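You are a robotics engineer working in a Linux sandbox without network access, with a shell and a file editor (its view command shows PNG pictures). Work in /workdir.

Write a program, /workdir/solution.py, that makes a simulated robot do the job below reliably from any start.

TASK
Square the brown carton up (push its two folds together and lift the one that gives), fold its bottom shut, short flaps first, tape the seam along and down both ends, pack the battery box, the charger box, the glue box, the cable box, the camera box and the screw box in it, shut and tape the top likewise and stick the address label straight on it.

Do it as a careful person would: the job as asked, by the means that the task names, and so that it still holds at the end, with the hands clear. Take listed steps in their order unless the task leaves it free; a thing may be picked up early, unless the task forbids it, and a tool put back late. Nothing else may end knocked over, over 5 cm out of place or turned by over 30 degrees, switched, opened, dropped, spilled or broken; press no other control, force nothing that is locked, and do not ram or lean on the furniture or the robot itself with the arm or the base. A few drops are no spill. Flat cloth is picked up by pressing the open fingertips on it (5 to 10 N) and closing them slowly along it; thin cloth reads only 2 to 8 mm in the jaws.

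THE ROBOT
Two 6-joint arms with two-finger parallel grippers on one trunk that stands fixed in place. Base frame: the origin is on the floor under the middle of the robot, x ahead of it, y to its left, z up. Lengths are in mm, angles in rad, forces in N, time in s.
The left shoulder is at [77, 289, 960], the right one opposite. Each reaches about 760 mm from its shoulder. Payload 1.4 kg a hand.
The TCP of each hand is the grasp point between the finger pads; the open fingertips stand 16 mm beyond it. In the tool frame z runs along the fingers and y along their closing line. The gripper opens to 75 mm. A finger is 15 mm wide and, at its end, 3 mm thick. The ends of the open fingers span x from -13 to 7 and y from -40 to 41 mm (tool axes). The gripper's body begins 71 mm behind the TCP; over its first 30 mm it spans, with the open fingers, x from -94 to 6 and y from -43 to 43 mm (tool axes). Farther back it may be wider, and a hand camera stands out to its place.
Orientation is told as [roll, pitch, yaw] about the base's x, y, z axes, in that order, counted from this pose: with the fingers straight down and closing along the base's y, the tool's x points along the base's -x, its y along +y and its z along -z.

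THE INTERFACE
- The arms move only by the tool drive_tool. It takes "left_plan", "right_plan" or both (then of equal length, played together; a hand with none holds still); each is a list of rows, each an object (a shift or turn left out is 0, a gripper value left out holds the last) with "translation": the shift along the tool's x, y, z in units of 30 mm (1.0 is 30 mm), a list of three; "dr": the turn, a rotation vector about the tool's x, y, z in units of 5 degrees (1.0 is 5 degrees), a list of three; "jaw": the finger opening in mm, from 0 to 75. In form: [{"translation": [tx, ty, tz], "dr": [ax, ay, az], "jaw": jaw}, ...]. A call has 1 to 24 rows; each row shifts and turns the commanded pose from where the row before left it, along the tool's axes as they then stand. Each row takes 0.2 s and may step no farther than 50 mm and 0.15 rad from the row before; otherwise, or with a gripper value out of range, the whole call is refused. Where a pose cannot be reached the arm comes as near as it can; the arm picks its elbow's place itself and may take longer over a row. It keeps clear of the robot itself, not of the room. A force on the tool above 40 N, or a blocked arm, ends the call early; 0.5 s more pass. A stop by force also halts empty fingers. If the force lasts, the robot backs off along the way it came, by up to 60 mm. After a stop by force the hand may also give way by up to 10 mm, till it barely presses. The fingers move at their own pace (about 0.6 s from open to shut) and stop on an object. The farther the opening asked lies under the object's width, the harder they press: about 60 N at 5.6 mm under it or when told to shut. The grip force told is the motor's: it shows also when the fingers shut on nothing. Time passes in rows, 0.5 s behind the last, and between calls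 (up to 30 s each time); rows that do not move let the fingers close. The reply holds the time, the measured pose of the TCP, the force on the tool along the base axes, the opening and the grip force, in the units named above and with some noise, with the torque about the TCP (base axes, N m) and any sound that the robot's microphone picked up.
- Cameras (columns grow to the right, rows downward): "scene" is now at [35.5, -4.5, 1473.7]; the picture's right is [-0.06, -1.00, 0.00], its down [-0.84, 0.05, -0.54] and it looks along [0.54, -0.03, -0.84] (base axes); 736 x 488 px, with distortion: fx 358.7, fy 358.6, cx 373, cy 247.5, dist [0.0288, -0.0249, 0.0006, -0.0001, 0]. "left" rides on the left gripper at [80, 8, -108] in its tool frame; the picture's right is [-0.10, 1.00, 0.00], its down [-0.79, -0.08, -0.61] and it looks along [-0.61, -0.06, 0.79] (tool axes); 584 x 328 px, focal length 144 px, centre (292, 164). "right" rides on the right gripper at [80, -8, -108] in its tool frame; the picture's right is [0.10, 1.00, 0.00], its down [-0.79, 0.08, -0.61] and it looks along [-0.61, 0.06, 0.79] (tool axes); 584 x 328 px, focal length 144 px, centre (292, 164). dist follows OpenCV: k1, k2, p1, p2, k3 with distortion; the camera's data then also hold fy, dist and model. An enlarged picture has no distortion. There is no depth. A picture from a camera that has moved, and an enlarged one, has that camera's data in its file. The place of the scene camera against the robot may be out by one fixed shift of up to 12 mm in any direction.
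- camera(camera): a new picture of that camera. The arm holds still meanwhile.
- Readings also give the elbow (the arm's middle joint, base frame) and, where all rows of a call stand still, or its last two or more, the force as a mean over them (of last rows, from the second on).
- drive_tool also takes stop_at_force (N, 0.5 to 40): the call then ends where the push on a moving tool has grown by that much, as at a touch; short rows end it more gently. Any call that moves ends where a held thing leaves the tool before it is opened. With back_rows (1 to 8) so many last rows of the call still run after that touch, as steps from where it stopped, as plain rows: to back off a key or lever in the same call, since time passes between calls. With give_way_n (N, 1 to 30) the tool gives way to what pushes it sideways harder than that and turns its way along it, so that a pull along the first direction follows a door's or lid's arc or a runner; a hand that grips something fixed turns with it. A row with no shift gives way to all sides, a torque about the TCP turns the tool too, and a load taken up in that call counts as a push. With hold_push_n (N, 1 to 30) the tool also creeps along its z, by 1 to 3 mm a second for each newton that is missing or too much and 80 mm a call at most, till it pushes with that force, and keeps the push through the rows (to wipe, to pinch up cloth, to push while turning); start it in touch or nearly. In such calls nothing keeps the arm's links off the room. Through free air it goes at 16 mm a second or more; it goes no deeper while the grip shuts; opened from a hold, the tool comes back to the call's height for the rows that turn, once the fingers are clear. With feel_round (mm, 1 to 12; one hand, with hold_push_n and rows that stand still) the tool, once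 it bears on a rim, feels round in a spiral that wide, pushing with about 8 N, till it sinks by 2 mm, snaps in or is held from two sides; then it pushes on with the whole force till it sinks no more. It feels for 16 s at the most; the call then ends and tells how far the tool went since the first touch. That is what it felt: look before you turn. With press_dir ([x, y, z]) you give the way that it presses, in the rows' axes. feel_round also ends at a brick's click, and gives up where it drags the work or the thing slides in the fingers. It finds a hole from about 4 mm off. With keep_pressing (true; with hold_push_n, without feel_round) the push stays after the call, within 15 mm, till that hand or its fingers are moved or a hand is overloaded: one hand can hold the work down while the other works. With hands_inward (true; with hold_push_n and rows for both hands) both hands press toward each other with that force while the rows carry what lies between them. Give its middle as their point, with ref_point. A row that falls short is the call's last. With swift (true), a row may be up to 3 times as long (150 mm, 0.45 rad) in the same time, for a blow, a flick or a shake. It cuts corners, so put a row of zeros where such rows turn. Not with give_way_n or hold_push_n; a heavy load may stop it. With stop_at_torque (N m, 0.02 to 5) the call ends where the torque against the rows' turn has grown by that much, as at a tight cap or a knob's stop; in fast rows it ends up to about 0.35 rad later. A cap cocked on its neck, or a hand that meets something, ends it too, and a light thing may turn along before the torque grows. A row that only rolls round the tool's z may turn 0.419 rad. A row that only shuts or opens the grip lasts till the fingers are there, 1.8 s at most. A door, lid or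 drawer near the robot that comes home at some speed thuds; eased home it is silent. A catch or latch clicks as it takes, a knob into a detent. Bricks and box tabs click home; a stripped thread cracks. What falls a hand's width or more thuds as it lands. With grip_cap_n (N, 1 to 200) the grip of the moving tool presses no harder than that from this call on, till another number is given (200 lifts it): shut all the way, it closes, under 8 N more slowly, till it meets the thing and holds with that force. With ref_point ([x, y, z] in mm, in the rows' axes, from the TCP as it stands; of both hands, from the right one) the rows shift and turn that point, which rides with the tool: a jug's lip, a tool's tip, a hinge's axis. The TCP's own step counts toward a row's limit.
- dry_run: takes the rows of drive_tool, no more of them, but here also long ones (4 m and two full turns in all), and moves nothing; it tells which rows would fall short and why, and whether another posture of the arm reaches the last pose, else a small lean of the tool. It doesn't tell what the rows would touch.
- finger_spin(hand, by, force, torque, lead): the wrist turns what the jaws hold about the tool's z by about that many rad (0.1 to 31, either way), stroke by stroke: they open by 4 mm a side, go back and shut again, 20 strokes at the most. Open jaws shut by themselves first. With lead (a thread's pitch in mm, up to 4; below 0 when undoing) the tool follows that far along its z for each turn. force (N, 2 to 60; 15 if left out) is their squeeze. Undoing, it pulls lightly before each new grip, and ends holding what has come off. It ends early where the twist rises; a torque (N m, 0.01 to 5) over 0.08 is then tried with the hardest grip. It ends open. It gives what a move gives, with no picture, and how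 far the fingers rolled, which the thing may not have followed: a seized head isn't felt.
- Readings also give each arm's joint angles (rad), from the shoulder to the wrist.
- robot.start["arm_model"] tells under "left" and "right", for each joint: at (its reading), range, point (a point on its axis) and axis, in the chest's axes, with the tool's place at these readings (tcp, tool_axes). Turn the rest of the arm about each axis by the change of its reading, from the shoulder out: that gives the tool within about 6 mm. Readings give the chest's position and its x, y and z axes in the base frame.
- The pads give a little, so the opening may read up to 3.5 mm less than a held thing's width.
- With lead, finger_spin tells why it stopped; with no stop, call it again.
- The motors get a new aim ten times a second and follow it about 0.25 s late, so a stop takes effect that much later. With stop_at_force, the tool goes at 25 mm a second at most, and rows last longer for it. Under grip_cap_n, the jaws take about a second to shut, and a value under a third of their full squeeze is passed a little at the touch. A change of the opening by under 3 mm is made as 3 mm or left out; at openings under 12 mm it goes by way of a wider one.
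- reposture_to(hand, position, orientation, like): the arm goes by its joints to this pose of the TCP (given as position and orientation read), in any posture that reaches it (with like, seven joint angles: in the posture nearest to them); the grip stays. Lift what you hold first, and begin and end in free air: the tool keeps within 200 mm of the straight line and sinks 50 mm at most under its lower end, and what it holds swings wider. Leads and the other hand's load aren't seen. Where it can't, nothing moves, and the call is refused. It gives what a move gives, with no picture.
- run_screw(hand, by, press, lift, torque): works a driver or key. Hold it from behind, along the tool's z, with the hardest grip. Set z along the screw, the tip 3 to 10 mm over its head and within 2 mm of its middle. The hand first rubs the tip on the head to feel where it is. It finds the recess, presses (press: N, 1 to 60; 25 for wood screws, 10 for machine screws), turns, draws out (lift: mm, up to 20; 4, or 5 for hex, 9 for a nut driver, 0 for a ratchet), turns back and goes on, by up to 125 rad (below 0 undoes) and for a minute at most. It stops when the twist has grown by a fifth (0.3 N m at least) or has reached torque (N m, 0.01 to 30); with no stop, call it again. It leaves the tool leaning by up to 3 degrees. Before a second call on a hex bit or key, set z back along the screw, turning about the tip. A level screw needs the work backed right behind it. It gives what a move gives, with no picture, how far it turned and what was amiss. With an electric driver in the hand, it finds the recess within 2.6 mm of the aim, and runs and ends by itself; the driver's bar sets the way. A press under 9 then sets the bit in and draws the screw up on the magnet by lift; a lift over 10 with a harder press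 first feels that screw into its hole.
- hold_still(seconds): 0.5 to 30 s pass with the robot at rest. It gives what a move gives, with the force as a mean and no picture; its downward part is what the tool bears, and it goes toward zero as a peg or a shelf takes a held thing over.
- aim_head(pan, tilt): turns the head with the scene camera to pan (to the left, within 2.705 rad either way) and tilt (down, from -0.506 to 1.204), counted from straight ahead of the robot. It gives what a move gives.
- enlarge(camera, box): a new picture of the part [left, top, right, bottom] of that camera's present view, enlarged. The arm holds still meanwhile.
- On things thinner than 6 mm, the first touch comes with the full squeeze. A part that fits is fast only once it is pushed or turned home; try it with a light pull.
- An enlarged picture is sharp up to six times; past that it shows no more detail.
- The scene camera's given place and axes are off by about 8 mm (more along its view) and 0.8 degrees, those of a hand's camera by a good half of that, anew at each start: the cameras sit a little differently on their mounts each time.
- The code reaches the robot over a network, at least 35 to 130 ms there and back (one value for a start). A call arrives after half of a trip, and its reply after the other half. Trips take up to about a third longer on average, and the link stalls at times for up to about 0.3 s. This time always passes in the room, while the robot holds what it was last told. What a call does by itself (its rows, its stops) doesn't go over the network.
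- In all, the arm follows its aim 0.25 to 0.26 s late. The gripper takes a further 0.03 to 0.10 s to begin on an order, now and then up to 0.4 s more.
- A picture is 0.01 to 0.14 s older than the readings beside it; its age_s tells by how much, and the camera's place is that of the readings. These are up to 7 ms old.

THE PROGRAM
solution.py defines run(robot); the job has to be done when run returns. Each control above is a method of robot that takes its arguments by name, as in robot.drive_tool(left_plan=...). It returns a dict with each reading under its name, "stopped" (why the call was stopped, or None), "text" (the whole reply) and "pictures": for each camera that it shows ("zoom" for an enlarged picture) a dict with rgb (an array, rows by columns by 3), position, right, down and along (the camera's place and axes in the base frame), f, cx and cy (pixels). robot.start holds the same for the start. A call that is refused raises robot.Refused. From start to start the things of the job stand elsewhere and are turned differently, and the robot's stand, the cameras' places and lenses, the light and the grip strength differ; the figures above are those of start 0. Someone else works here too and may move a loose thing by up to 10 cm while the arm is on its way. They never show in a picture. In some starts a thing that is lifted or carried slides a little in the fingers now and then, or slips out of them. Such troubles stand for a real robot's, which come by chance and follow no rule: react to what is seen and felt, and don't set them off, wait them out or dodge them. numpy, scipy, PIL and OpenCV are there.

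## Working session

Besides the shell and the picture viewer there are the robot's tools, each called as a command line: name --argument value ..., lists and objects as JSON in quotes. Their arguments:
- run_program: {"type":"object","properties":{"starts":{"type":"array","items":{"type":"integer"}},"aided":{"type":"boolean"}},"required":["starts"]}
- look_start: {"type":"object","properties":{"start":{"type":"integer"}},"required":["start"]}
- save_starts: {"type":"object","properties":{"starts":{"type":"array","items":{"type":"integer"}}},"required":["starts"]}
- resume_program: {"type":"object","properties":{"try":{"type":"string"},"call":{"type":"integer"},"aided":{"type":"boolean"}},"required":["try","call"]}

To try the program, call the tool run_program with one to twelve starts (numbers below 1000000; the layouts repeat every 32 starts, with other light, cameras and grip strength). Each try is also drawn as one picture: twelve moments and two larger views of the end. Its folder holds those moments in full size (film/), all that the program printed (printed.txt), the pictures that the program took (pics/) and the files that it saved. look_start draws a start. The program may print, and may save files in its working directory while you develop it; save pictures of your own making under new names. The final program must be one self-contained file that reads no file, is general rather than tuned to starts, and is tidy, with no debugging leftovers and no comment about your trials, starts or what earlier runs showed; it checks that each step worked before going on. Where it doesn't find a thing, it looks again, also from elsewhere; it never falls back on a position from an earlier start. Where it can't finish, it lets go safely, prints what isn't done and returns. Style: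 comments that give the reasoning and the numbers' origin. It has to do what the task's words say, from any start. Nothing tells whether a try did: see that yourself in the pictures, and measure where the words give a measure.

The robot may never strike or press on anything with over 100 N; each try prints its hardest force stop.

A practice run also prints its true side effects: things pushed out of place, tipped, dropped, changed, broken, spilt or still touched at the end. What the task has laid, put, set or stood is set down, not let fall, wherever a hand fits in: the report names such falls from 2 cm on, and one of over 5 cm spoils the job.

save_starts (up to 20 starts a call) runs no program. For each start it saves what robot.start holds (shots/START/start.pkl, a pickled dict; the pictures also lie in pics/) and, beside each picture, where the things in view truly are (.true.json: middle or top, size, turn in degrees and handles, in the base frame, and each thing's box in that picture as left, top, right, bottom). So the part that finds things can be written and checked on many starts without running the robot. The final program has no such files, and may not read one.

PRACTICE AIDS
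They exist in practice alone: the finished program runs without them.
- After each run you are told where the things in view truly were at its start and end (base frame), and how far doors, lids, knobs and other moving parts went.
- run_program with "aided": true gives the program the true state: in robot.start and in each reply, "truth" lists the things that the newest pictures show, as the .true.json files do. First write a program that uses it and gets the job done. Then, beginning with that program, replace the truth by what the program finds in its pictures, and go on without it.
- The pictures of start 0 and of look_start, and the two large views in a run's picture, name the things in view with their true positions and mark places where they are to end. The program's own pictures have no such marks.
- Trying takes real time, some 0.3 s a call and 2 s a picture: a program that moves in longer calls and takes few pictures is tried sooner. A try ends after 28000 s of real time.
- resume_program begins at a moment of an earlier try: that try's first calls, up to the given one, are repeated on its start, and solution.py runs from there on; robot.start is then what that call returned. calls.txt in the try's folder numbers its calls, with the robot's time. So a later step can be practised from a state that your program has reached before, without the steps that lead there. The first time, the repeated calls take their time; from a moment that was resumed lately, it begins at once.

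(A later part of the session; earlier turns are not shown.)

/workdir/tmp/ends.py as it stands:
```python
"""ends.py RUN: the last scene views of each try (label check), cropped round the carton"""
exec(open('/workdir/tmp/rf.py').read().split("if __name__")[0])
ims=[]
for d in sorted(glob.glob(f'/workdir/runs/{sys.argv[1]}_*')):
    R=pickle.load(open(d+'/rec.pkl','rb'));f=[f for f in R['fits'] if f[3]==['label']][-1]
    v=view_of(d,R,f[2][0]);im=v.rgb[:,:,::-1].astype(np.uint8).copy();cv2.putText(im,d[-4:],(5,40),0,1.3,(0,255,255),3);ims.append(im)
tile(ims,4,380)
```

run_program --starts '[1165,1166,1167,1168,1169,1170,1171,1172,1173,1174,1175,1194]'

```text
start 1165: the program ran to its end; ended at 1475 s after 844 calls; force stops 0; side effects: none; picture: runs/143_start1165/film.png
truly, at the start (base frame, mm): brown carton middle [492.0, -318.0, 742.0], turned -87.0 degrees; battery box middle [324.0, -95.0, 749.0], turned 121.0 degrees; brown carton inside top [447.0, -321.0, 828.0], turned -87.0 degrees; charger box middle [303.0, 120.0, 757.0], turned 20.0 degrees; glue box middle [438.0, 194.0, 753.0], turned 56.0 degrees; cable box middle [488.0, -93.0, 752.0], turned 176.0 degrees; camera box middle [536.0, 166.0, 751.0], turned 54.0 degrees; screw box middle [537.0, 76.0, 750.0], turned -118.0 degrees; address label middle [615.0, 0.0, 815.0], turned -90.0 degrees; brown carton left bottom flap middle [400.0, -288.0, 749.0], turned to 0.0 degrees (shut 90.0, open 0.0); brown carton front bottom flap middle [398.0, -324.0, 742.0], turned to 0.0 degrees (shut 90.0, open 0.0); brown carton left wall middle [490.0, -283.0, 749.0], turned to 2.0 degrees (shut 90.0, open 0.0); brown carton back bottom flap middle [407.0, -493.0, 752.0],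 turned to 0.0 degrees (shut 90.0, open 0.0); brown carton left top flap middle [579.0, -278.0, 749.0], turned to 0.0 degrees (shut 90.0, open 0.0); brown carton back wall middle [501.0, -488.0, 752.0], turned to 178.0 degrees (shut 90.0, open 0.0); brown carton front top flap middle [585.0, -313.0, 742.0], turned to 0.0 degrees (shut 90.0, open 0.0)
truly, at the end (base frame, mm): brown carton middle [436.0, -99.0, 792.0], turned -44.0 degrees; address label middle [349.0, -194.0, 845.0], turned -134.0 degrees; brown carton back wall middle [315.0, -223.0, 792.0], turned to 90.2 degrees (shut 90.0, open 0.0); brown carton back top flap middle [345.0, -192.0, 843.0], turned to 90.1 degrees (shut 90.0, open 0.0); red tape gun middle [444.0, -718.0, 769.0], turned -5.0 degrees
truly, parts that move: brown carton left bottom flap turns from 90 (shut) to 0 (open) degrees: 0 at the start, -0.5 to 158 on the way, 89.7 at the end; brown carton front bottom flap turns from 90 (shut) to 0 (open) degrees: 0 at the start, -1.5 to 90.6 on the way, 90 at the end; brown carton left wall turns from 90 (shut) to 0 (open) degrees: 2 at the start, 2 to 93.1 on the way, 89.8 at the end; brown carton back bottom flap turns from 90 (shut) to 0 (open) degrees: 0 at the start, -2 to 90.6 on the way, 90 at the end; brown carton left top flap turns from 90 (shut) to 0 (open) degrees: 0 at the start, -1.5 to 152.7 on the way, 90.2 at the end; brown carton back wall turns from 90 (shut) to 0 (open) degrees: 178 at the start, 45 to 178 on the way, 90.2 at the end; brown carton front top flap turns from 90 (shut) to 0 (open) degrees: 0 at the start, -1.5 to 90.4 on the way, 90.3 at the end; brown carton back top flap turns from 90 (shut) to 0 (open) degrees: 0 at the start, 0 to 90.4 on the way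, 90.1 at the end
The parcel is packed, taped and labelled.

start 1166: the program ran to its end; ended at 1519 s after 836 calls; force stops 0; side effects: none; picture: runs/143_start1166/film.png
truly, at the start (base frame, mm): battery box middle [285.0, -15.0, 749.0], turned 2.0 degrees; brown carton inside top [345.0, -205.0, 828.0], turned -90.0 degrees; charger box middle [240.0, 65.0, 757.0], turned -93.0 degrees; glue box middle [343.0, 63.0, 753.0], turned 13.0 degrees; cable box middle [415.0, -15.0, 752.0], turned -2.0 degrees; camera box middle [421.0, 141.0, 751.0], turned 111.0 degrees; screw box middle [286.0, 201.0, 750.0], turned 6.0 degrees; address label middle [565.0, 50.0, 815.0], turned -90.0 degrees; brown carton left bottom flap middle [300.0, -170.0, 749.0], turned to 0.0 degrees (shut 90.0, open 0.0); brown carton left wall middle [390.0, -170.0, 749.0], turned to 2.0 degrees (shut 90.0, open 0.0); brown carton front bottom flap middle [296.0, -205.0, 742.0], turned to 0.0 degrees (shut 90.0, open 0.0); brown carton left top flap middle [480.0, -170.0, 749.0], turned to 0.0 degrees (shut 90.0, open 0.0); brown carton front top flap middle [484.0, -205.0, 742.0], turned to 0.0 degrees (shut 90.0, open 0.0); brown carton back bottom flap middle [296.0, -375.0, 752.0], turned to 0.0 degrees (shut 90.0, open 0.0); brown carton back wall middle [390.0, -375.0, 752.0], turned to 178.0 degrees (shut 90.0, open 0.0); brown carton back top flap middle [484.0, -375.0, 752.0], turned to 0.0 degrees (shut 90.0, open 0.0)
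truly, at the end (base frame, mm): brown carton middle [529.0, -108.0, 792.0], turned -58.0 degrees; address label middle [418.0, -180.0, 845.0], turned -148.0 degrees; red tape gun middle [395.0, -666.0, 769.0], turned -5.0 degrees
truly, parts that move: brown carton left bottom flap turns from 90 (shut) to 0 (open) degrees: 0 at the start, -1.4 to 160.9 on the way, 89.7 at the end; brown carton left wall turns from 90 (shut) to 0 (open) degrees: 2 at the start, 2 to 93 on the way, 90.9 at the end; brown carton front bottom flap turns from 90 (shut) to 0 (open) degrees: 0 at the start, -0.1 to 90.5 on the way, 90 at the end; brown carton left top flap turns from 90 (shut) to 0 (open) degrees: 0 at the start, 0 to 152.6 on the way, 90.4 at the end; brown carton front top flap turns from 90 (shut) to 0 (open) degrees: 0 at the start, -0.3 to 90.3 on the way, 90.2 at the end; brown carton back bottom flap turns from 90 (shut) to 0 (open) degrees: 0 at the start, 0 to 90.6 on the way, 90 at the end; brown carton back wall turns from 90 (shut) to 0 (open) degrees: 178 at the start, 45 to 178 on the way, 89.1 at the end; brown carton back top flap turns from 90 (shut) to 0 (open) degrees: 0 at the start, 0 to 90.3 on the way, 90 at the end
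pack the camera box: the carton is not where it was
The parcel is packed, taped and labelled.

start 1167: the program ran to its end; ended at 1748 s after 971 calls; force stops 1, the hardest at 40 N; side effects: none; picture: runs/143_start1167/film.png
truly, at the start (base frame, mm): brown carton middle [495.0, -231.0, 742.0], turned -76.0 degrees; battery box middle [428.0, 159.0, 749.0], turned 4.0 degrees; brown carton inside top [452.0, -242.0, 828.0], turned -76.0 degrees; charger box middle [525.0, 56.0, 757.0], turned 91.0 degrees; glue box middle [490.0, 362.0, 753.0], turned -143.0 degrees; cable box middle [618.0, 113.0, 752.0], turned -106.0 degrees; camera box middle [493.0, 264.0, 751.0], turned -168.0 degrees; screw box middle [611.0, -43.0, 750.0], turned -157.0 degrees; address label middle [596.0, 263.0, 815.0], turned -95.0 degrees; brown carton left bottom flap middle [399.0, -219.0, 749.0], turned to 0.0 degrees (shut 90.0, open 0.0); brown carton front bottom flap middle [404.0, -254.0, 742.0], turned to 0.0 degrees (shut 90.0, open 0.0); brown carton left wall middle [486.0, -197.0, 749.0], turned to 2.0 degrees (shut 90.0, open 0.0); brown carton left top flap middle [573.0, -175.0, 749.0], turned to 0.0 degrees (shut 90.0, open 0.0)
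truly, at the end (base frame, mm): brown carton middle [505.0, -35.0, 792.0], turned -45.0 degrees; address label middle [410.0, -134.0, 845.0], turned -136.0 degrees
truly, parts that move: brown carton left bottom flap turns from 90 (shut) to 0 (open) degrees: 0 at the start, -0.2 to 155.1 on the way, 89.7 at the end; brown carton front bottom flap turns from 90 (shut) to 0 (open) degrees: 0 at the start, -0.1 to 90.5 on the way, 90 at the end; brown carton left wall turns from 90 (shut) to 0 (open) degrees: 2 at the start, 2 to 93.2 on the way, 91.6 at the end; brown carton left top flap turns from 90 (shut) to 0 (open) degrees: 0 at the start, 0 to 152.9 on the way, 90.6 at the end; brown carton back bottom flap turns from 90 (shut) to 0 (open) degrees: 0 at the start, 0 to 90.5 on the way, 90 at the end; brown carton front top flap turns from 90 (shut) to 0 (open) degrees: 0 at the start, -1.4 to 90.4 on the way, 90.3 at the end; brown carton back wall turns from 90 (shut) to 0 (open) degrees: 178 at the start, 45 to 178 on the way, 88.4 at the end; brown carton back top flap turns from 90 (shut) to 0 (open) degrees: 0 at the start, 0 to 90.3 on the way, 90.1 at the end
make room: a move was cut short (stopped in row 5 (left hand): the held thing left the tool; the commanded pose is now the measured one)
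the charger has slipped out
make room: a move was cut short (stopped in row 5 (left hand): the held thing left the tool; the commanded pose is now the measured one)
the screw has slipped out
make room: a move was cut short (stopped in row 5 (left hand): the held thing left the tool; the commanded pose is now the measured one)
the cable has slipped out
square the carton up: a move was cut short (stopped in row 8 (left hand): the force on the tool passed its limit at 40 N (the readings are from after the stop); the commanded pose is now the measured one)
tape the bottom: the tape does not run along the seam and down both ends
The parcel is packed, taped and labelled.

start 1168: the program ran to its end; ended at 1341 s after 731 calls; force stops 0; side effects: none; picture: runs/143_start1168/film.png
truly, at the start (base frame, mm): brown carton middle [472.0, -89.0, 742.0], turned -79.0 degrees; battery box middle [499.0, 136.0, 749.0], turned -145.0 degrees; brown carton inside top [429.0, -98.0, 828.0], turned -79.0 degrees; charger box middle [501.0, 250.0, 757.0], turned -119.0 degrees; glue box middle [520.0, 388.0, 753.0], turned -87.0 degrees; cable box middle [605.0, 242.0, 752.0], turned -1.0 degrees; camera box middle [602.0, 405.0, 751.0], turned -20.0 degrees; screw box middle [403.0, 315.0, 750.0], turned -59.0 degrees; address label middle [754.0, 227.0, 815.0], turned -60.0 degrees; brown carton left bottom flap middle [377.0, -72.0, 749.0], turned to 0.0 degrees (shut 90.0, open 0.0); brown carton front bottom flap middle [380.0, -107.0, 742.0], turned to 0.0 degrees (shut 90.0, open 0.0); brown carton left wall middle [466.0, -54.0, 749.0], turned to 2.0 degrees (shut 90.0, open 0.0); brown carton back bottom flap middle [414.0, -274.0, 752.0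], turned to 0.0 degrees (shut 90.0, open 0.0); brown carton left top flap middle [554.0, -37.0, 749.0], turned to 0.0 degrees (shut 90.0, open 0.0); brown carton back wall middle [506.0, -256.0, 752.0], turned to 178.0 degrees (shut 90.0, open 0.0); brown carton back top flap middle [598.0, -237.0, 752.0], turned to 0.0 degrees (shut 90.0, open 0.0)
truly, at the end (base frame, mm): brown carton middle [498.0, -35.0, 792.0], turned -44.0 degrees; address label middle [408.0, -131.0, 845.0], turned -134.0 degrees
truly, parts that move: brown carton left bottom flap turns from 90 (shut) to 0 (open) degrees: 0 at the start, -0.1 to 153.7 on the way, 89.7 at the end; brown carton front bottom flap turns from 90 (shut) to 0 (open) degrees: 0 at the start, -0.1 to 90.4 on the way, 90 at the end; brown carton left wall turns from 90 (shut) to 0 (open) degrees: 2 at the start, 2 to 93.1 on the way, 91.1 at the end; brown carton back bottom flap turns from 90 (shut) to 0 (open) degrees: 0 at the start, 0 to 90.4 on the way, 90 at the end; brown carton left top flap turns from 90 (shut) to 0 (open) degrees: 0 at the start, 0 to 156.6 on the way, 92.7 at the end; brown carton back wall turns from 90 (shut) to 0 (open) degrees: 178 at the start, 45 to 178 on the way, 88.9 at the end; brown carton back top flap turns from 90 (shut) to 0 (open) degrees: 0 at the start, 0 to 90.4 on the way, 90.2 at the end; brown carton front top flap turns from 90 (shut) to 0 (open) degrees: 0 at the start, -1.5 to 90.4 on the way, 90.3 at the end
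The parcel is packed, taped and labelled.

start 1169: the program ran to its end; ended at 1295 s after 730 calls; force stops 0; side effects: none; picture: runs/143_start1169/film.png
truly, at the start (base frame, mm): battery box middle [440.0, 125.0, 749.0], turned -5.0 degrees; brown carton inside top [478.0, -110.0, 828.0], turned -105.0 degrees; charger box middle [372.0, 358.0, 757.0], turned 110.0 degrees; glue box middle [646.0, 340.0, 753.0], turned 147.0 degrees; cable box middle [500.0, 373.0, 752.0], turned -43.0 degrees; camera box middle [488.0, 252.0, 751.0], turned -101.0 degrees; screw box middle [588.0, 140.0, 750.0], turned -66.0 degrees; address label middle [699.0, 166.0, 815.0], turned -111.0 degrees; brown carton left bottom flap middle [444.0, -64.0, 749.0], turned to 0.0 degrees (shut 90.0, open 0.0); brown carton front bottom flap middle [431.0, -97.0, 742.0], turned to 0.0 degrees (shut 90.0, open 0.0); brown carton back bottom flap middle [386.0, -261.0, 752.0], turned to 0.0 degrees (shut 90.0, open 0.0); brown carton left wall middle [531.0, -88.0, 749.0], turned to 2.0 degrees (shut 90.0, open 0.0); brown carton back wall middle [476.0, -286.0, 752.0], turned to 178.0 degrees (shut 90.0, open 0.0); brown carton left top flap middle [617.0, -112.0, 749.0], turned to 0.0 degrees (shut 90.0, open 0.0); brown carton back top flap middle [566.0, -311.0, 752.0], turned to 0.0 degrees (shut 90.0, open 0.0); label feeder middle [723.0, 157.0, 777.0], turned -111.0 degrees
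truly, at the end (base frame, mm): brown carton middle [510.0, -22.0, 792.0], turned -45.0 degrees; address label middle [420.0, -117.0, 845.0], turned -135.0 degrees
truly, parts that move: brown carton left bottom flap turns from 90 (shut) to 0 (open) degrees: 0 at the start, -0.3 to 160.3 on the way, 89.7 at the end; brown carton front bottom flap turns from 90 (shut) to 0 (open) degrees: 0 at the start, -0.1 to 90.5 on the way, 90 at the end; brown carton back bottom flap turns from 90 (shut) to 0 (open) degrees: 0 at the start, 0 to 90.4 on the way, 90 at the end; brown carton left wall turns from 90 (shut) to 0 (open) degrees: 2 at the start, 2 to 92.9 on the way, 88.3 at the end; brown carton back wall turns from 90 (shut) to 0 (open) degrees: 178 at the start, 45 to 178 on the way, 91.7 at the end; brown carton left top flap turns from 90 (shut) to 0 (open) degrees: 0 at the start, -1.3 to 153.1 on the way, 90.5 at the end; brown carton back top flap turns from 90 (shut) to 0 (open) degrees: 0 at the start, 0 to 90.3 on the way, 90.1 at the end; brown carton right bottom flap turns from 90 (shut) to 0 (open) degrees: -0 at the start, -0 to 157.1 on the way, 89.7 at the end
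The parcel is packed, taped and labelled.

start 1170: the program ran to its end; ended at 1580 s after 856 calls; force stops 1, the hardest at 40 N; side effects: none; picture: runs/143_start1170/film.png
truly, at the start (base frame, mm): brown carton middle [364.0, -332.0, 742.0], turned -91.0 degrees; battery box middle [304.0, -118.0, 749.0], turned 38.0 degrees; brown carton inside top [320.0, -331.0, 828.0], turned -91.0 degrees; charger box middle [377.0, 21.0, 757.0], turned 16.0 degrees; glue box middle [275.0, 40.0, 753.0], turned 54.0 degrees; cable box middle [442.0, -74.0, 752.0], turned -14.0 degrees; camera box middle [328.0, 143.0, 751.0], turned 112.0 degrees; screw box middle [482.0, 42.0, 750.0], turned -46.0 degrees; address label middle [581.0, 20.0, 815.0], turned -90.0 degrees; brown carton left bottom flap middle [275.0, -295.0, 749.0], turned to 0.0 degrees (shut 90.0, open 0.0); brown carton front bottom flap middle [271.0, -330.0, 742.0], turned to 0.0 degrees (shut 90.0, open 0.0); brown carton left wall middle [365.0, -297.0, 749.0], turned to 2.0 degrees (shut 90.0, open 0.0); brown carton back bottom flap middle [267.0, -500.0, 752.0], turned to 0.0 degrees (shut 90.0, open 0.0); brown carton left top flap middle [455.0, -299.0, 749.0], turned to 0.0 degrees (shut 90.0, open 0.0); brown carton back wall middle [360.0, -502.0, 752.0], turned to 178.0 degrees (shut 90.0, open 0.0); brown carton front top flap middle [458.0, -335.0, 742.0], turned to 0.0 degrees (shut 90.0, open 0.0)
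truly, at the end (base frame, mm): brown carton middle [503.0, -100.0, 792.0], turned -45.0 degrees; brown carton inside top [442.0, -161.0, 748.0], turned -45.0 degrees; address label middle [413.0, -194.0, 845.0], turned -135.0 degrees; red tape gun middle [435.0, -679.0, 769.0], turned -6.0 degrees; brown carton back wall middle [380.0, -222.0, 792.0], turned to 89.9 degrees (shut 90.0, open 0.0)
truly, parts that move: brown carton left bottom flap turns from 90 (shut) to 0 (open) degrees: 0 at the start, -1.2 to 157.1 on the way, 89.7 at the end; brown carton front bottom flap turns from 90 (shut) to 0 (open) degrees: 0 at the start, -0.8 to 90.6 on the way, 90 at the end; brown carton left wall turns from 90 (shut) to 0 (open) degrees: 2 at the start, 2 to 93.2 on the way, 90.1 at the end; brown carton back bottom flap turns from 90 (shut) to 0 (open) degrees: 0 at the start, -0.6 to 90.6 on the way, 90 at the end; brown carton left top flap turns from 90 (shut) to 0 (open) degrees: 0 at the start, -0.2 to 156.1 on the way, 92.3 at the end; brown carton back wall turns from 90 (shut) to 0 (open) degrees: 178 at the start, 45 to 178 on the way, 89.9 at the end; brown carton front top flap turns from 90 (shut) to 0 (open) degrees: 0 at the start, -0.7 to 90.4 on the way, 90.3 at the end; brown carton back top flap turns from 90 (shut) to 0 (open) degrees: 0 at the start, -1.2 to 90.4 on the way, 90.2 at the end
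make room: the fingers did not close on the glue
square the carton up: the right fold did not give
tape the bottom: a move was cut short (stopped in row 1 (right hand): the force on the tool passed its limit at 40 N (the readings are from after the stop); the commanded pose is now the measured one)
pack the screw box: a move was cut short (stopped in row 5 (left hand): the held thing left the tool; the commanded pose is now the measured one)
the screw has slipped out
The parcel is packed, taped and labelled.

start 1171: the program ran to its end; ended at 1241 s after 693 calls; force stops 0; side effects: none; picture: runs/143_start1171/film.png
truly, at the start (base frame, mm): battery box middle [333.0, 139.0, 749.0], turned -29.0 degrees; brown carton inside top [439.0, -35.0, 828.0], turned -75.0 degrees; charger box middle [343.0, 254.0, 757.0], turned -23.0 degrees; glue box middle [514.0, 265.0, 753.0], turned 80.0 degrees; cable box middle [320.0, 376.0, 752.0], turned -53.0 degrees; camera box middle [673.0, 101.0, 751.0], turned -119.0 degrees; screw box middle [440.0, 265.0, 750.0], turned 91.0 degrees; address label middle [633.0, 225.0, 815.0], turned -80.0 degrees; brown carton left bottom flap middle [386.0, -13.0, 749.0], turned to 0.0 degrees (shut 90.0, open 0.0); brown carton front bottom flap middle [391.0, -48.0, 742.0], turned to 0.0 degrees (shut 90.0, open 0.0); brown carton left wall middle [473.0, 11.0, 749.0], turned to 2.0 degrees (shut 90.0, open 0.0); brown carton back bottom flap middle [436.0, -211.0, 752.0], turned to 0.0 degrees (shut 90.0, open 0.0); brown carton left top flap middle [560.0, 34.0, 749.0], turned to 0.0 degrees (shut 90.0, open 0.0); brown carton back wall middle [526.0, -187.0, 752.0], turned to 178.0 degrees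 (shut 90.0, open 0.0); brown carton front top flap middle [573.0, 2.0, 742.0], turned to 0.0 degrees (shut 90.0, open 0.0); label feeder middle [659.0, 230.0, 777.0], turned -80.0 degrees
truly, at the end (base frame, mm): brown carton middle [492.0, -32.0, 792.0], turned -48.0 degrees; address label middle [398.0, -120.0, 845.0], turned -137.0 degrees
truly, parts that move: brown carton left bottom flap turns from 90 (shut) to 0 (open) degrees: 0 at the start, 0 to 164.9 on the way, 89.7 at the end; brown carton front bottom flap turns from 90 (shut) to 0 (open) degrees: 0 at the start, -2.7 to 90.8 on the way, 90 at the end; brown carton left wall turns from 90 (shut) to 0 (open) degrees: 2 at the start, 2 to 93 on the way, 89.5 at the end; brown carton back bottom flap turns from 90 (shut) to 0 (open) degrees: 0 at the start, -2.9 to 90.7 on the way, 90 at the end; brown carton left top flap turns from 90 (shut) to 0 (open) degrees: 0 at the start, 0 to 159.4 on the way, 94.5 at the end; brown carton back wall turns from 90 (shut) to 0 (open) degrees: 178 at the start, 45 to 178 on the way, 90.5 at the end; brown carton front top flap turns from 90 (shut) to 0 (open) degrees: 0 at the start, -1.5 to 90.5 on the way, 90.4 at the end; brown carton back top flap turns from 90 (shut) to 0 (open) degrees: 0 at the start, -0.1 to 90.5 on the way, 90.3 at the end
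The parcel is packed, taped and labelled.

start 1172: the program ran to its end; ended at 1660 s after 905 calls; force stops 0; side effects: none; picture: runs/143_start1172/film.png
truly, at the start (base frame, mm): brown carton middle [395.0, -302.0, 742.0], turned -9.0 degrees; battery box middle [323.0, -38.0, 749.0], turned -24.0 degrees; brown carton inside top [389.0, -346.0, 828.0], turned -9.0 degrees; charger box middle [346.0, 79.0, 757.0], turned -108.0 degrees; glue box middle [499.0, 49.0, 753.0], turned -120.0 degrees; cable box middle [452.0, -96.0, 752.0], turned 103.0 degrees; camera box middle [543.0, -86.0, 751.0], turned -55.0 degrees; screw box middle [578.0, 164.0, 750.0], turned -51.0 degrees; address label middle [633.0, -51.0, 815.0], turned -83.0 degrees; brown carton left wall middle [361.0, -297.0, 749.0], turned to 2.0 degrees (shut 90.0, open 0.0); brown carton left bottom flap middle [347.0, -385.0, 749.0], turned to 0.0 degrees (shut 90.0, open 0.0); brown carton front bottom flap middle [381.0, -395.0, 742.0], turned to 0.0 degrees (shut 90.0, open 0.0); brown carton left top flap middle [375.0, -208.0, 749.0], turned to 0.0 degrees (shut 90.0, open 0.0); brown carton front top flap middle [410.0, -209.0, 742.0], turned to 0.0 degrees (shut 90.0, open 0.0); brown carton back wall middle [563.0, -328.0, 752.0], turned to 178.0 degrees (shut 90.0, open 0.0); brown carton back bottom flap middle [549.0, -421.0, 752.0], turned to 0.0 degrees (shut 90.0, open 0.0)
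truly, at the end (base frame, mm): brown carton middle [433.0, -157.0, 792.0], turned -43.0 degrees; address label middle [343.0, -256.0, 845.0], turned -133.0 degrees; brown carton back wall middle [312.0, -282.0, 792.0], turned to 88.5 degrees (shut 90.0, open 0.0); brown carton back top flap middle [341.0, -250.0, 843.0], turned to 90.1 degrees (shut 90.0, open 0.0); brown carton right top flap middle [431.0, -272.0, 834.0], turned to 96.2 degrees (shut 90.0, open 0.0); brown carton back bottom flap middle [341.0, -250.0, 742.0], turned to 90.0 degrees (shut 90.0, open 0.0); brown carton left top flap middle [314.0, -167.0, 839.0], turned to 90.0 degrees (shut 90.0, open 0.0); brown carton right wall middle [462.0, -303.0, 792.0], turned to 91.5 degrees (shut 90.0, open 0.0)
truly, parts that move: brown carton left wall turns from 90 (shut) to 0 (open) degrees: 2 at the start, 2 to 93.2 on the way, 91.5 at the end; brown carton left bottom flap turns from 90 (shut) to 0 (open) degrees: 0 at the start, -1.1 to 157.3 on the way, 89.7 at the end; brown carton front bottom flap turns from 90 (shut) to 0 (open) degrees: 0 at the start, -0.1 to 90.4 on the way, 90 at the end; brown carton left top flap turns from 90 (shut) to 0 (open) degrees: 0 at the start, 0 to 142 on the way, 90 at the end; brown carton front top flap turns from 90 (shut) to 0 (open) degrees: 0 at the start, -1.5 to 90.3 on the way, 90.2 at the end; brown carton back wall turns from 90 (shut) to 0 (open) degrees: 178 at the start, 45 to 178 on the way, 88.5 at the end; brown carton back bottom flap turns from 90 (shut) to 0 (open) degrees: 0 at the start, 0 to 90.4 on the way, 90 at the end; brown carton back top flap turns from 90 (shut) to 0 (open) degrees: 0 at the start, -1.2 to 90.3 on the way, 90.1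 at the end
The parcel is packed, taped and labelled.

start 1173: the program ran to its end; ended at 1355 s after 741 calls; force stops 0; side effects: none; picture: runs/143_start1173/film.png
truly, at the start (base frame, mm): battery box middle [446.0, 323.0, 749.0], turned 21.0 degrees; brown carton inside top [393.0, -216.0, 828.0], turned -85.0 degrees; charger box middle [381.0, 110.0, 757.0], turned 30.0 degrees; glue box middle [269.0, 248.0, 753.0], turned -77.0 degrees; cable box middle [470.0, 203.0, 752.0], turned 80.0 degrees; camera box middle [277.0, -26.0, 751.0], turned 117.0 degrees; screw box middle [425.0, 12.0, 750.0], turned -100.0 degrees; address label middle [578.0, 51.0, 815.0], turned -88.0 degrees; brown carton left bottom flap middle [345.0, -185.0, 749.0], turned to 0.0 degrees (shut 90.0, open 0.0); brown carton front bottom flap middle [344.0, -220.0, 742.0], turned to 0.0 degrees (shut 90.0, open 0.0); brown carton left wall middle [435.0, -177.0, 749.0], turned to 2.0 degrees (shut 90.0, open 0.0); brown carton left top flap middle [524.0, -170.0, 749.0], turned to 0.0 degrees (shut 90.0, open 0.0); brown carton back bottom flap middle [358.0, -389.0, 752.0], turned to 0.0 degrees (shut 90.0, open 0.0); brown carton back wall middle [451.0, -382.0, 752.0], turned to 178.0 degrees (shut 90.0, open 0.0); label feeder middle [604.0, 51.0, 777.0], turned -88.0 degrees; brown carton back top flap middle [545.0, -374.0, 752.0], turned to 0.0 degrees (shut 90.0, open 0.0)
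truly, at the end (base frame, mm): brown carton middle [494.0, -102.0, 792.0], turned -59.0 degrees; address label middle [385.0, -177.0, 845.0], turned -148.0 degrees; red tape gun middle [380.0, -561.0, 769.0], turned -20.0 degrees
truly, parts that move: brown carton left bottom flap turns from 90 (shut) to 0 (open) degrees: 0 at the start, -0.5 to 153.4 on the way, 89.7 at the end; brown carton front bottom flap turns from 90 (shut) to 0 (open) degrees: 0 at the start, -0.1 to 90.3 on the way, 90 at the end; brown carton left wall turns from 90 (shut) to 0 (open) degrees: 2 at the start, 2 to 93 on the way, 91.9 at the end; brown carton left top flap turns from 90 (shut) to 0 (open) degrees: 0 at the start, 0 to 151.5 on the way, 90 at the end; brown carton back bottom flap turns from 90 (shut) to 0 (open) degrees: 0 at the start, 0 to 90.3 on the way, 90 at the end; brown carton back wall turns from 90 (shut) to 0 (open) degrees: 178 at the start, 45 to 178 on the way, 88.1 at the end; brown carton back top flap turns from 90 (shut) to 0 (open) degrees: 0 at the start, 0 to 90.3 on the way, 90.1 at the end; brown carton front top flap turns from 90 (shut) to 0 (open) degrees: 0 at the start, -1.2 to 90.3 on the way, 90.2 at the end
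The parcel is packed, taped and labelled.

start 1174: the program ran to its end; ended at 1319 s after 759 calls; force stops 0; side effects: none; picture: runs/143_start1174/film.png
truly, at the start (base frame, mm): brown carton middle [406.0, -47.0, 742.0], turned -84.0 degrees; battery box middle [335.0, 135.0, 749.0], turned 2.0 degrees; brown carton inside top [362.0, -52.0, 828.0], turned -84.0 degrees; charger box middle [294.0, 380.0, 757.0], turned -99.0 degrees; glue box middle [314.0, 270.0, 753.0], turned 29.0 degrees; cable box middle [465.0, 135.0, 752.0], turned -2.0 degrees; camera box middle [558.0, 332.0, 751.0], turned -69.0 degrees; screw box middle [432.0, 246.0, 750.0], turned -150.0 degrees; address label middle [615.0, 200.0, 815.0], turned -90.0 degrees; brown carton left bottom flap middle [313.0, -22.0, 749.0], turned to 0.0 degrees (shut 90.0, open 0.0); brown carton front bottom flap middle [313.0, -58.0, 742.0], turned to 0.0 degrees (shut 90.0, open 0.0); brown carton left wall middle [402.0, -12.0, 749.0], turned to 2.0 degrees (shut 90.0, open 0.0); brown carton back bottom flap middle [331.0, -226.0, 752.0], turned to 0.0 degrees (shut 90.0, open 0.0); brown carton back wall middle [425.0, -216.0, 752.0], turned to 178.0 degrees (shut 90.0, open 0.0); brown carton left top flap middle [491.0, -2.0, 749.0], turned to 0.0 degrees (shut 90.0, open 0.0); brown carton front top flap middle [499.0, -37.0, 742.0], turned to 0.0 degrees (shut 90.0, open 0.0)
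truly, at the end (base frame, mm): brown carton middle [495.0, -30.0, 792.0], turned -44.0 degrees; address label middle [407.0, -122.0, 845.0], turned -134.0 degrees; red tape gun middle [446.0, -517.0, 769.0], turned -8.0 degrees
truly, parts that move: brown carton left bottom flap turns from 90 (shut) to 0 (open) degrees: 0 at the start, 0 to 158.7 on the way, 89.7 at the end; brown carton front bottom flap turns from 90 (shut) to 0 (open) degrees: 0 at the start, -0.1 to 90.6 on the way, 90 at the end; brown carton left wall turns from 90 (shut) to 0 (open) degrees: 2 at the start, 2 to 93 on the way, 89.4 at the end; brown carton back bottom flap turns from 90 (shut) to 0 (open) degrees: 0 at the start, 0 to 90.5 on the way, 90 at the end; brown carton back wall turns from 90 (shut) to 0 (open) degrees: 178 at the start, 45 to 178 on the way, 90.6 at the end; brown carton left top flap turns from 90 (shut) to 0 (open) degrees: 0 at the start, -0.1 to 158.6 on the way, 93.7 at the end; brown carton front top flap turns from 90 (shut) to 0 (open) degrees: 0 at the start, -1.3 to 90.5 on the way, 90.4 at the end; brown carton back top flap turns from 90 (shut) to 0 (open) degrees: 0 at the start, 0 to 90.5 on the way, 90.3 at the end
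pack the glue box: the fingers did not close on the glue
The parcel is packed, taped and labelled.

start 1175: the program ran to its end; ended at 1369 s after 786 calls; force stops 0; side effects: none; picture: runs/143_start1175/film.png
truly, at the start (base frame, mm): brown carton middle [422.0, -252.0, 742.0], turned -61.0 degrees; battery box middle [477.0, 87.0, 749.0], turned 77.0 degrees; brown carton inside top [384.0, -274.0, 828.0], turned -61.0 degrees; charger box middle [329.0, 282.0, 757.0], turned -101.0 degrees; glue box middle [539.0, 205.0, 753.0], turned 178.0 degrees; cable box middle [480.0, -25.0, 752.0], turned -8.0 degrees; camera box middle [389.0, 77.0, 751.0], turned 179.0 degrees; screw box middle [311.0, 93.0, 750.0], turned -116.0 degrees; address label middle [646.0, 76.0, 815.0], turned -87.0 degrees; brown carton left bottom flap middle [327.0, -266.0, 749.0], turned to 0.0 degrees (shut 90.0, open 0.0); brown carton left wall middle [405.0, -221.0, 749.0], turned to 2.0 degrees (shut 90.0, open 0.0); brown carton front bottom flap middle [341.0, -298.0, 742.0], turned to 0.0 degrees (shut 90.0, open 0.0); brown carton left top flap middle [484.0, -177.0, 749.0], turned to 0.0 degrees (shut 90.0, open 0.0); brown carton front top flap middle [504.0, -206.0, 742.0], turned to 0.0 degrees (shut 90.0, open 0.0); brown carton back bottom flap middle [424.0, -446.0, 752.0], turned to 0.0 degrees (shut 90.0, open 0.0); brown carton back wall middle [506.0, -400.0, 752.0], turned to 178.0 degrees (shut 90.0, open 0.0)
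truly, at the end (base frame, mm): brown carton middle [494.0, -55.0, 792.0], turned -46.0 degrees; address label middle [396.0, -152.0, 845.0], turned -136.0 degrees
truly, parts that move: brown carton left bottom flap turns from 90 (shut) to 0 (open) degrees: 0 at the start, -1.1 to 156 on the way, 89.7 at the end; brown carton left wall turns from 90 (shut) to 0 (open) degrees: 2 at the start, 2 to 93.8 on the way, 92 at the end; brown carton front bottom flap turns from 90 (shut) to 0 (open) degrees: 0 at the start, -0.1 to 90.5 on the way, 90 at the end; brown carton left top flap turns from 90 (shut) to 0 (open) degrees: 0 at the start, 0 to 152.6 on the way, 90.2 at the end; brown carton front top flap turns from 90 (shut) to 0 (open) degrees: 0 at the start, -1.5 to 90.3 on the way, 90.3 at the end; brown carton back bottom flap turns from 90 (shut) to 0 (open) degrees: 0 at the start, -0.1 to 90.5 on the way, 90 at the end; brown carton back wall turns from 90 (shut) to 0 (open) degrees: 178 at the start, 45 to 178 on the way, 88 at the end; brown carton back top flap turns from 90 (shut) to 0 (open) degrees: 0 at the start, 0 to 90.3 on the way, 90.1 at the end
The parcel is packed, taped and labelled.

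start 1194: the program ran to its end; ended at 1467 s after 795 calls; force stops 0; side effects: none; picture: runs/143_start1194/film.png
truly, at the start (base frame, mm): battery box middle [378.0, -70.0, 749.0], turned -148.0 degrees; brown carton inside top [395.0, -255.0, 828.0], turned -90.0 degrees; charger box middle [348.0, 162.0, 757.0], turned -155.0 degrees; glue box middle [271.0, 159.0, 753.0], turned 82.0 degrees; cable box middle [513.0, -99.0, 752.0], turned -9.0 degrees; camera box middle [311.0, 29.0, 751.0], turned 40.0 degrees; screw box middle [433.0, 139.0, 750.0], turned -81.0 degrees; address label middle [615.0, 0.0, 815.0], turned -90.0 degrees; brown carton front bottom flap middle [346.0, -255.0, 742.0], turned to 0.0 degrees (shut 90.0, open 0.0); brown carton back bottom flap middle [346.0, -425.0, 752.0], turned to 0.0 degrees (shut 90.0, open 0.0); brown carton left bottom flap middle [350.0, -220.0, 749.0], turned to 0.0 degrees (shut 90.0, open 0.0); brown carton back wall middle [440.0, -425.0, 752.0], turned to 178.0 degrees (shut 90.0, open 0.0); brown carton left wall middle [440.0, -220.0, 749.0], turned to 2.0 degrees (shut 90.0, open 0.0); brown carton front top flap middle [534.0, -255.0, 742.0], turned to 0.0 degrees (shut 90.0, open 0.0); brown carton back top flap middle [534.0, -425.0, 752.0], turned to 0.0 degrees (shut 90.0, open 0.0); brown carton left top flap middle [530.0, -220.0, 749.0], turned to 0.0 degrees (shut 90.0, open 0.0)
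truly, at the end (base frame, mm): brown carton middle [426.0, -75.0, 792.0], turned -45.0 degrees; address label middle [340.0, -170.0, 845.0], turned -133.0 degrees; brown carton back wall middle [308.0, -203.0, 792.0], turned to 92.2 degrees (shut 90.0, open 0.0); red tape gun middle [441.0, -715.0, 769.0], turned -4.0 degrees; brown carton back top flap middle [338.0, -172.0, 843.0], turned to 90.1 degrees (shut 90.0, open 0.0)
truly, parts that move: brown carton front bottom flap turns from 90 (shut) to 0 (open) degrees: 0 at the start, -1.5 to 90.4 on the way, 90 at the end; brown carton back bottom flap turns from 90 (shut) to 0 (open) degrees: 0 at the start, -1.6 to 90.5 on the way, 90 at the end; brown carton left bottom flap turns from 90 (shut) to 0 (open) degrees: 0 at the start, -0.4 to 157.2 on the way, 89.7 at the end; brown carton back wall turns from 90 (shut) to 0 (open) degrees: 178 at the start, 45 to 178 on the way, 92.2 at the end; brown carton left wall turns from 90 (shut) to 0 (open) degrees: 2 at the start, 2 to 93 on the way, 87.8 at the end; brown carton front top flap turns from 90 (shut) to 0 (open) degrees: 0 at the start, -1.5 to 90.3 on the way, 90.2 at the end; brown carton back top flap turns from 90 (shut) to 0 (open) degrees: 0 at the start, 0 to 90.3 on the way, 90.1 at the end; brown carton left top flap turns from 90 (shut) to 0 (open) degrees: 0 at the start, -0.2 to 155.2 on the way, 91.8 at the end
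The parcel is packed, taped and labelled.
```

```bash
cd /workdir; python3 -W ignore tmp/ends.py 143; grep -n 'EXC\|=====\|PLAN' runs/143_start1167/log.txt | cut -c1-180 | head -30; grep -n -B12 -A2 'EXC put\|EXC take Failed(.a move\|EXC lay_tape' runs/143_start1170/log.txt | cut -c1-170 | head -60
```

```text
1:[  0    0] ===== look round
42:[ 49   86] PLAN [400. -35.   0.] [440. -95.  44.] [400. -20.   0.] [ 500. -220.   -8.] table [ 333. -851.  953.  479.] board [ 786.  -245.5    8.2]
52:[ 49   86] ===== make room
96:[ 67  121]    EXC take Failed('a move was cut short (stopped in row 5 (left hand): the held thing left the tool; the commanded pose is now the measured one)')
97:[ 67  121]   EXC park Failed('a move was cut short (stopped in row 5 (left hand): the held thing left the tool; the commanded pose is now the measured one)')
98:[ 67  121]  EXC make_room Failed('a move was cut short (stopped in row 5 (left hand): the held thing left the tool; the commanded pose is now the measured one)')
149:[104  176]    EXC take Failed('a move was cut short (stopped in row 5 (left hand): the held thing left the tool; the commanded pose is now the measured one)')
150:[104  176]   EXC park Failed('a move was cut short (stopped in row 5 (left hand): the held thing left the tool; the commanded pose is now the measured one)')
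151:[104  176]  EXC make_room Failed('a move was cut short (stopped in row 5 (left hand): the held thing left the tool; the commanded pose is now the measured one)')
289:[201  314]    EXC take Failed('a move was cut short (stopped in row 5 (left hand): the held thing left the tool; the commanded pose is now the measured one)')
290:[201  314]   EXC park Failed('a move was cut short (stopped in row 5 (left hand): the held thing left the tool; the commanded pose is now the measured one)')
291:[201  314]  EXC make_room Failed('a move was cut short (stopped in row 5 (left hand): the held thing left the tool; the commanded pose is now the measured one)')
314:[209  328] ===== square the carton up
363:[248  413]   EXC hold_ledge Failed('a move was cut short (stopped in row 8 (left hand): the force on the tool passed its limit at 40 N (the readings are from after the stop); t
364:[248  413]  EXC square_once Failed('a move was cut short (stopped in row 8 (left hand): the force on the tool passed its limit at 40 N (the readings are from after the stop); t
418:[292  513] ===== turn its bottom up
452:[317  554] ===== fold the bottom flaps
511:[368  660] ===== tape the bottom
638:[465  835]  EXC tape Failed('the tape does not run along the seam and down both ends')
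747:[540  974] ===== stand it upright
819:[589 1067] ===== pack the battery box
870:[628 1137] ===== pack the charger box
900:[653 1181] ===== pack the glue box
930:[678 1227] ===== pack the cable box
969:[711 1292] ===== pack the camera box
1000:[736 1332] ===== pack the screw box
1033:[763 1379] ===== fold the top flaps
1083:[812 1479] ===== tape the top
1198:[901 1646] ===== stick the label on
1253:[953 1723] ===== put the tape gun back
587-[416  777]   m5 l:[444   1 965] lag[-1 -1 -1] P[0 0 0] w0 
588-[417  782]  m22 l:[152 545 984] lag[-1 -2  0] P[0 0 0] w0 
589-[417  782]  > put right [ 255.6 -762.4  -10.5]
590-[418  789]   m24 r:[ 294 -137 1002] lag[  93 -700 -178] P[0 0 0] w22 
591-[419  795]   m24 r:[ 428 -218 1021] lag[ -41 -619 -197] P[0 0 0] w22 
592-[420  800]   m24 r:[ 462 -641 1055] lag[ -75 -195 -231] P[0 0 0] w22 
593-[421  804]   m17 r:[ 383 -843  828] lag[ 4  6 -4] P[0 0 0] w22 
594-[422  806]   m4 r:[ 387 -843  794] lag[ -1   6 -11] P[0 0 0] w22 
595-[423  806]   m1 r:[ 389 -842  793] lag[ -2   6 -10] P[0 0 0] w22 
596-[424  807]   m1 r:[ 391 -839  792] lag[-4  3 -9] P[0 0 0] w22 
597-[425  809]   m4 r:[ 395 -842  786] lag[ -8   5 -19] P[0 0 0] w22 
598-[428  811]   m1 r:[ 195 -768  739] lag[0 0 0] P[0 0 0] w38 
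599:[428  811]   EXC put Failed('a move was cut short (stopped in row 1 (right hand): the force on the tool passed its limit at 40 N (the readings are from after the stop
600-[428  811]  EXC tape Failed('a move was cut short (stopped in row 1 (right hand): the force on the tool passed its limit at 40 N (the readings are from after the stop
601-[428  811] > back_off
--
835-[595 1110] ===== pack the screw box
836-[595 1110] > pack screw
837-[596 1110]  FIT carton 0.99 [596] [352.6 -51.7  -0.5  90.1  90.   90.   90.   90.   -0.1   0.    0.3  -0.8   3. ] | true 
838-[596 1110]  > refind screw
839-[596 1110]  > take screw
840-[597 1113]   m11 l:[247 292 800] lag[-1  1  1] P[0 0 0] w62 
841-[598 1113]   FIT screw 1.00 [598] [247.4 274.5  89.5] | true None
842-[599 1114]   m2 l:[247 292 774] lag[0 1 1] P[0 0 0] w62 
843-[600 1116]   m4 l:[248 291 746] lag[-1  1  1] P[0 0 0] w62 
844-[601 1117]   m1 l:[247 292 745] lag[0 1 2] P[0 0 0] w37 
845-[602 1118]   m1 l:[247 292 745] lag[0 1 2] P[0 0 0] w37 
846-[605 1122]   m5 l:[248 293 801] lag[0 0 0] P[0 0 0] w0 
847:[605 1122]   EXC take Failed('a move was cut short (stopped in row 5 (left hand): the held thing left the tool; the commanded pose is now the measured one)')
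848-[605 1122]  EXC pack Failed('a move was cut short (stopped in row 5 (left hand): the held thing left the tool; the commanded pose is now the measured one)')
849-[605 1122] > back_off
```

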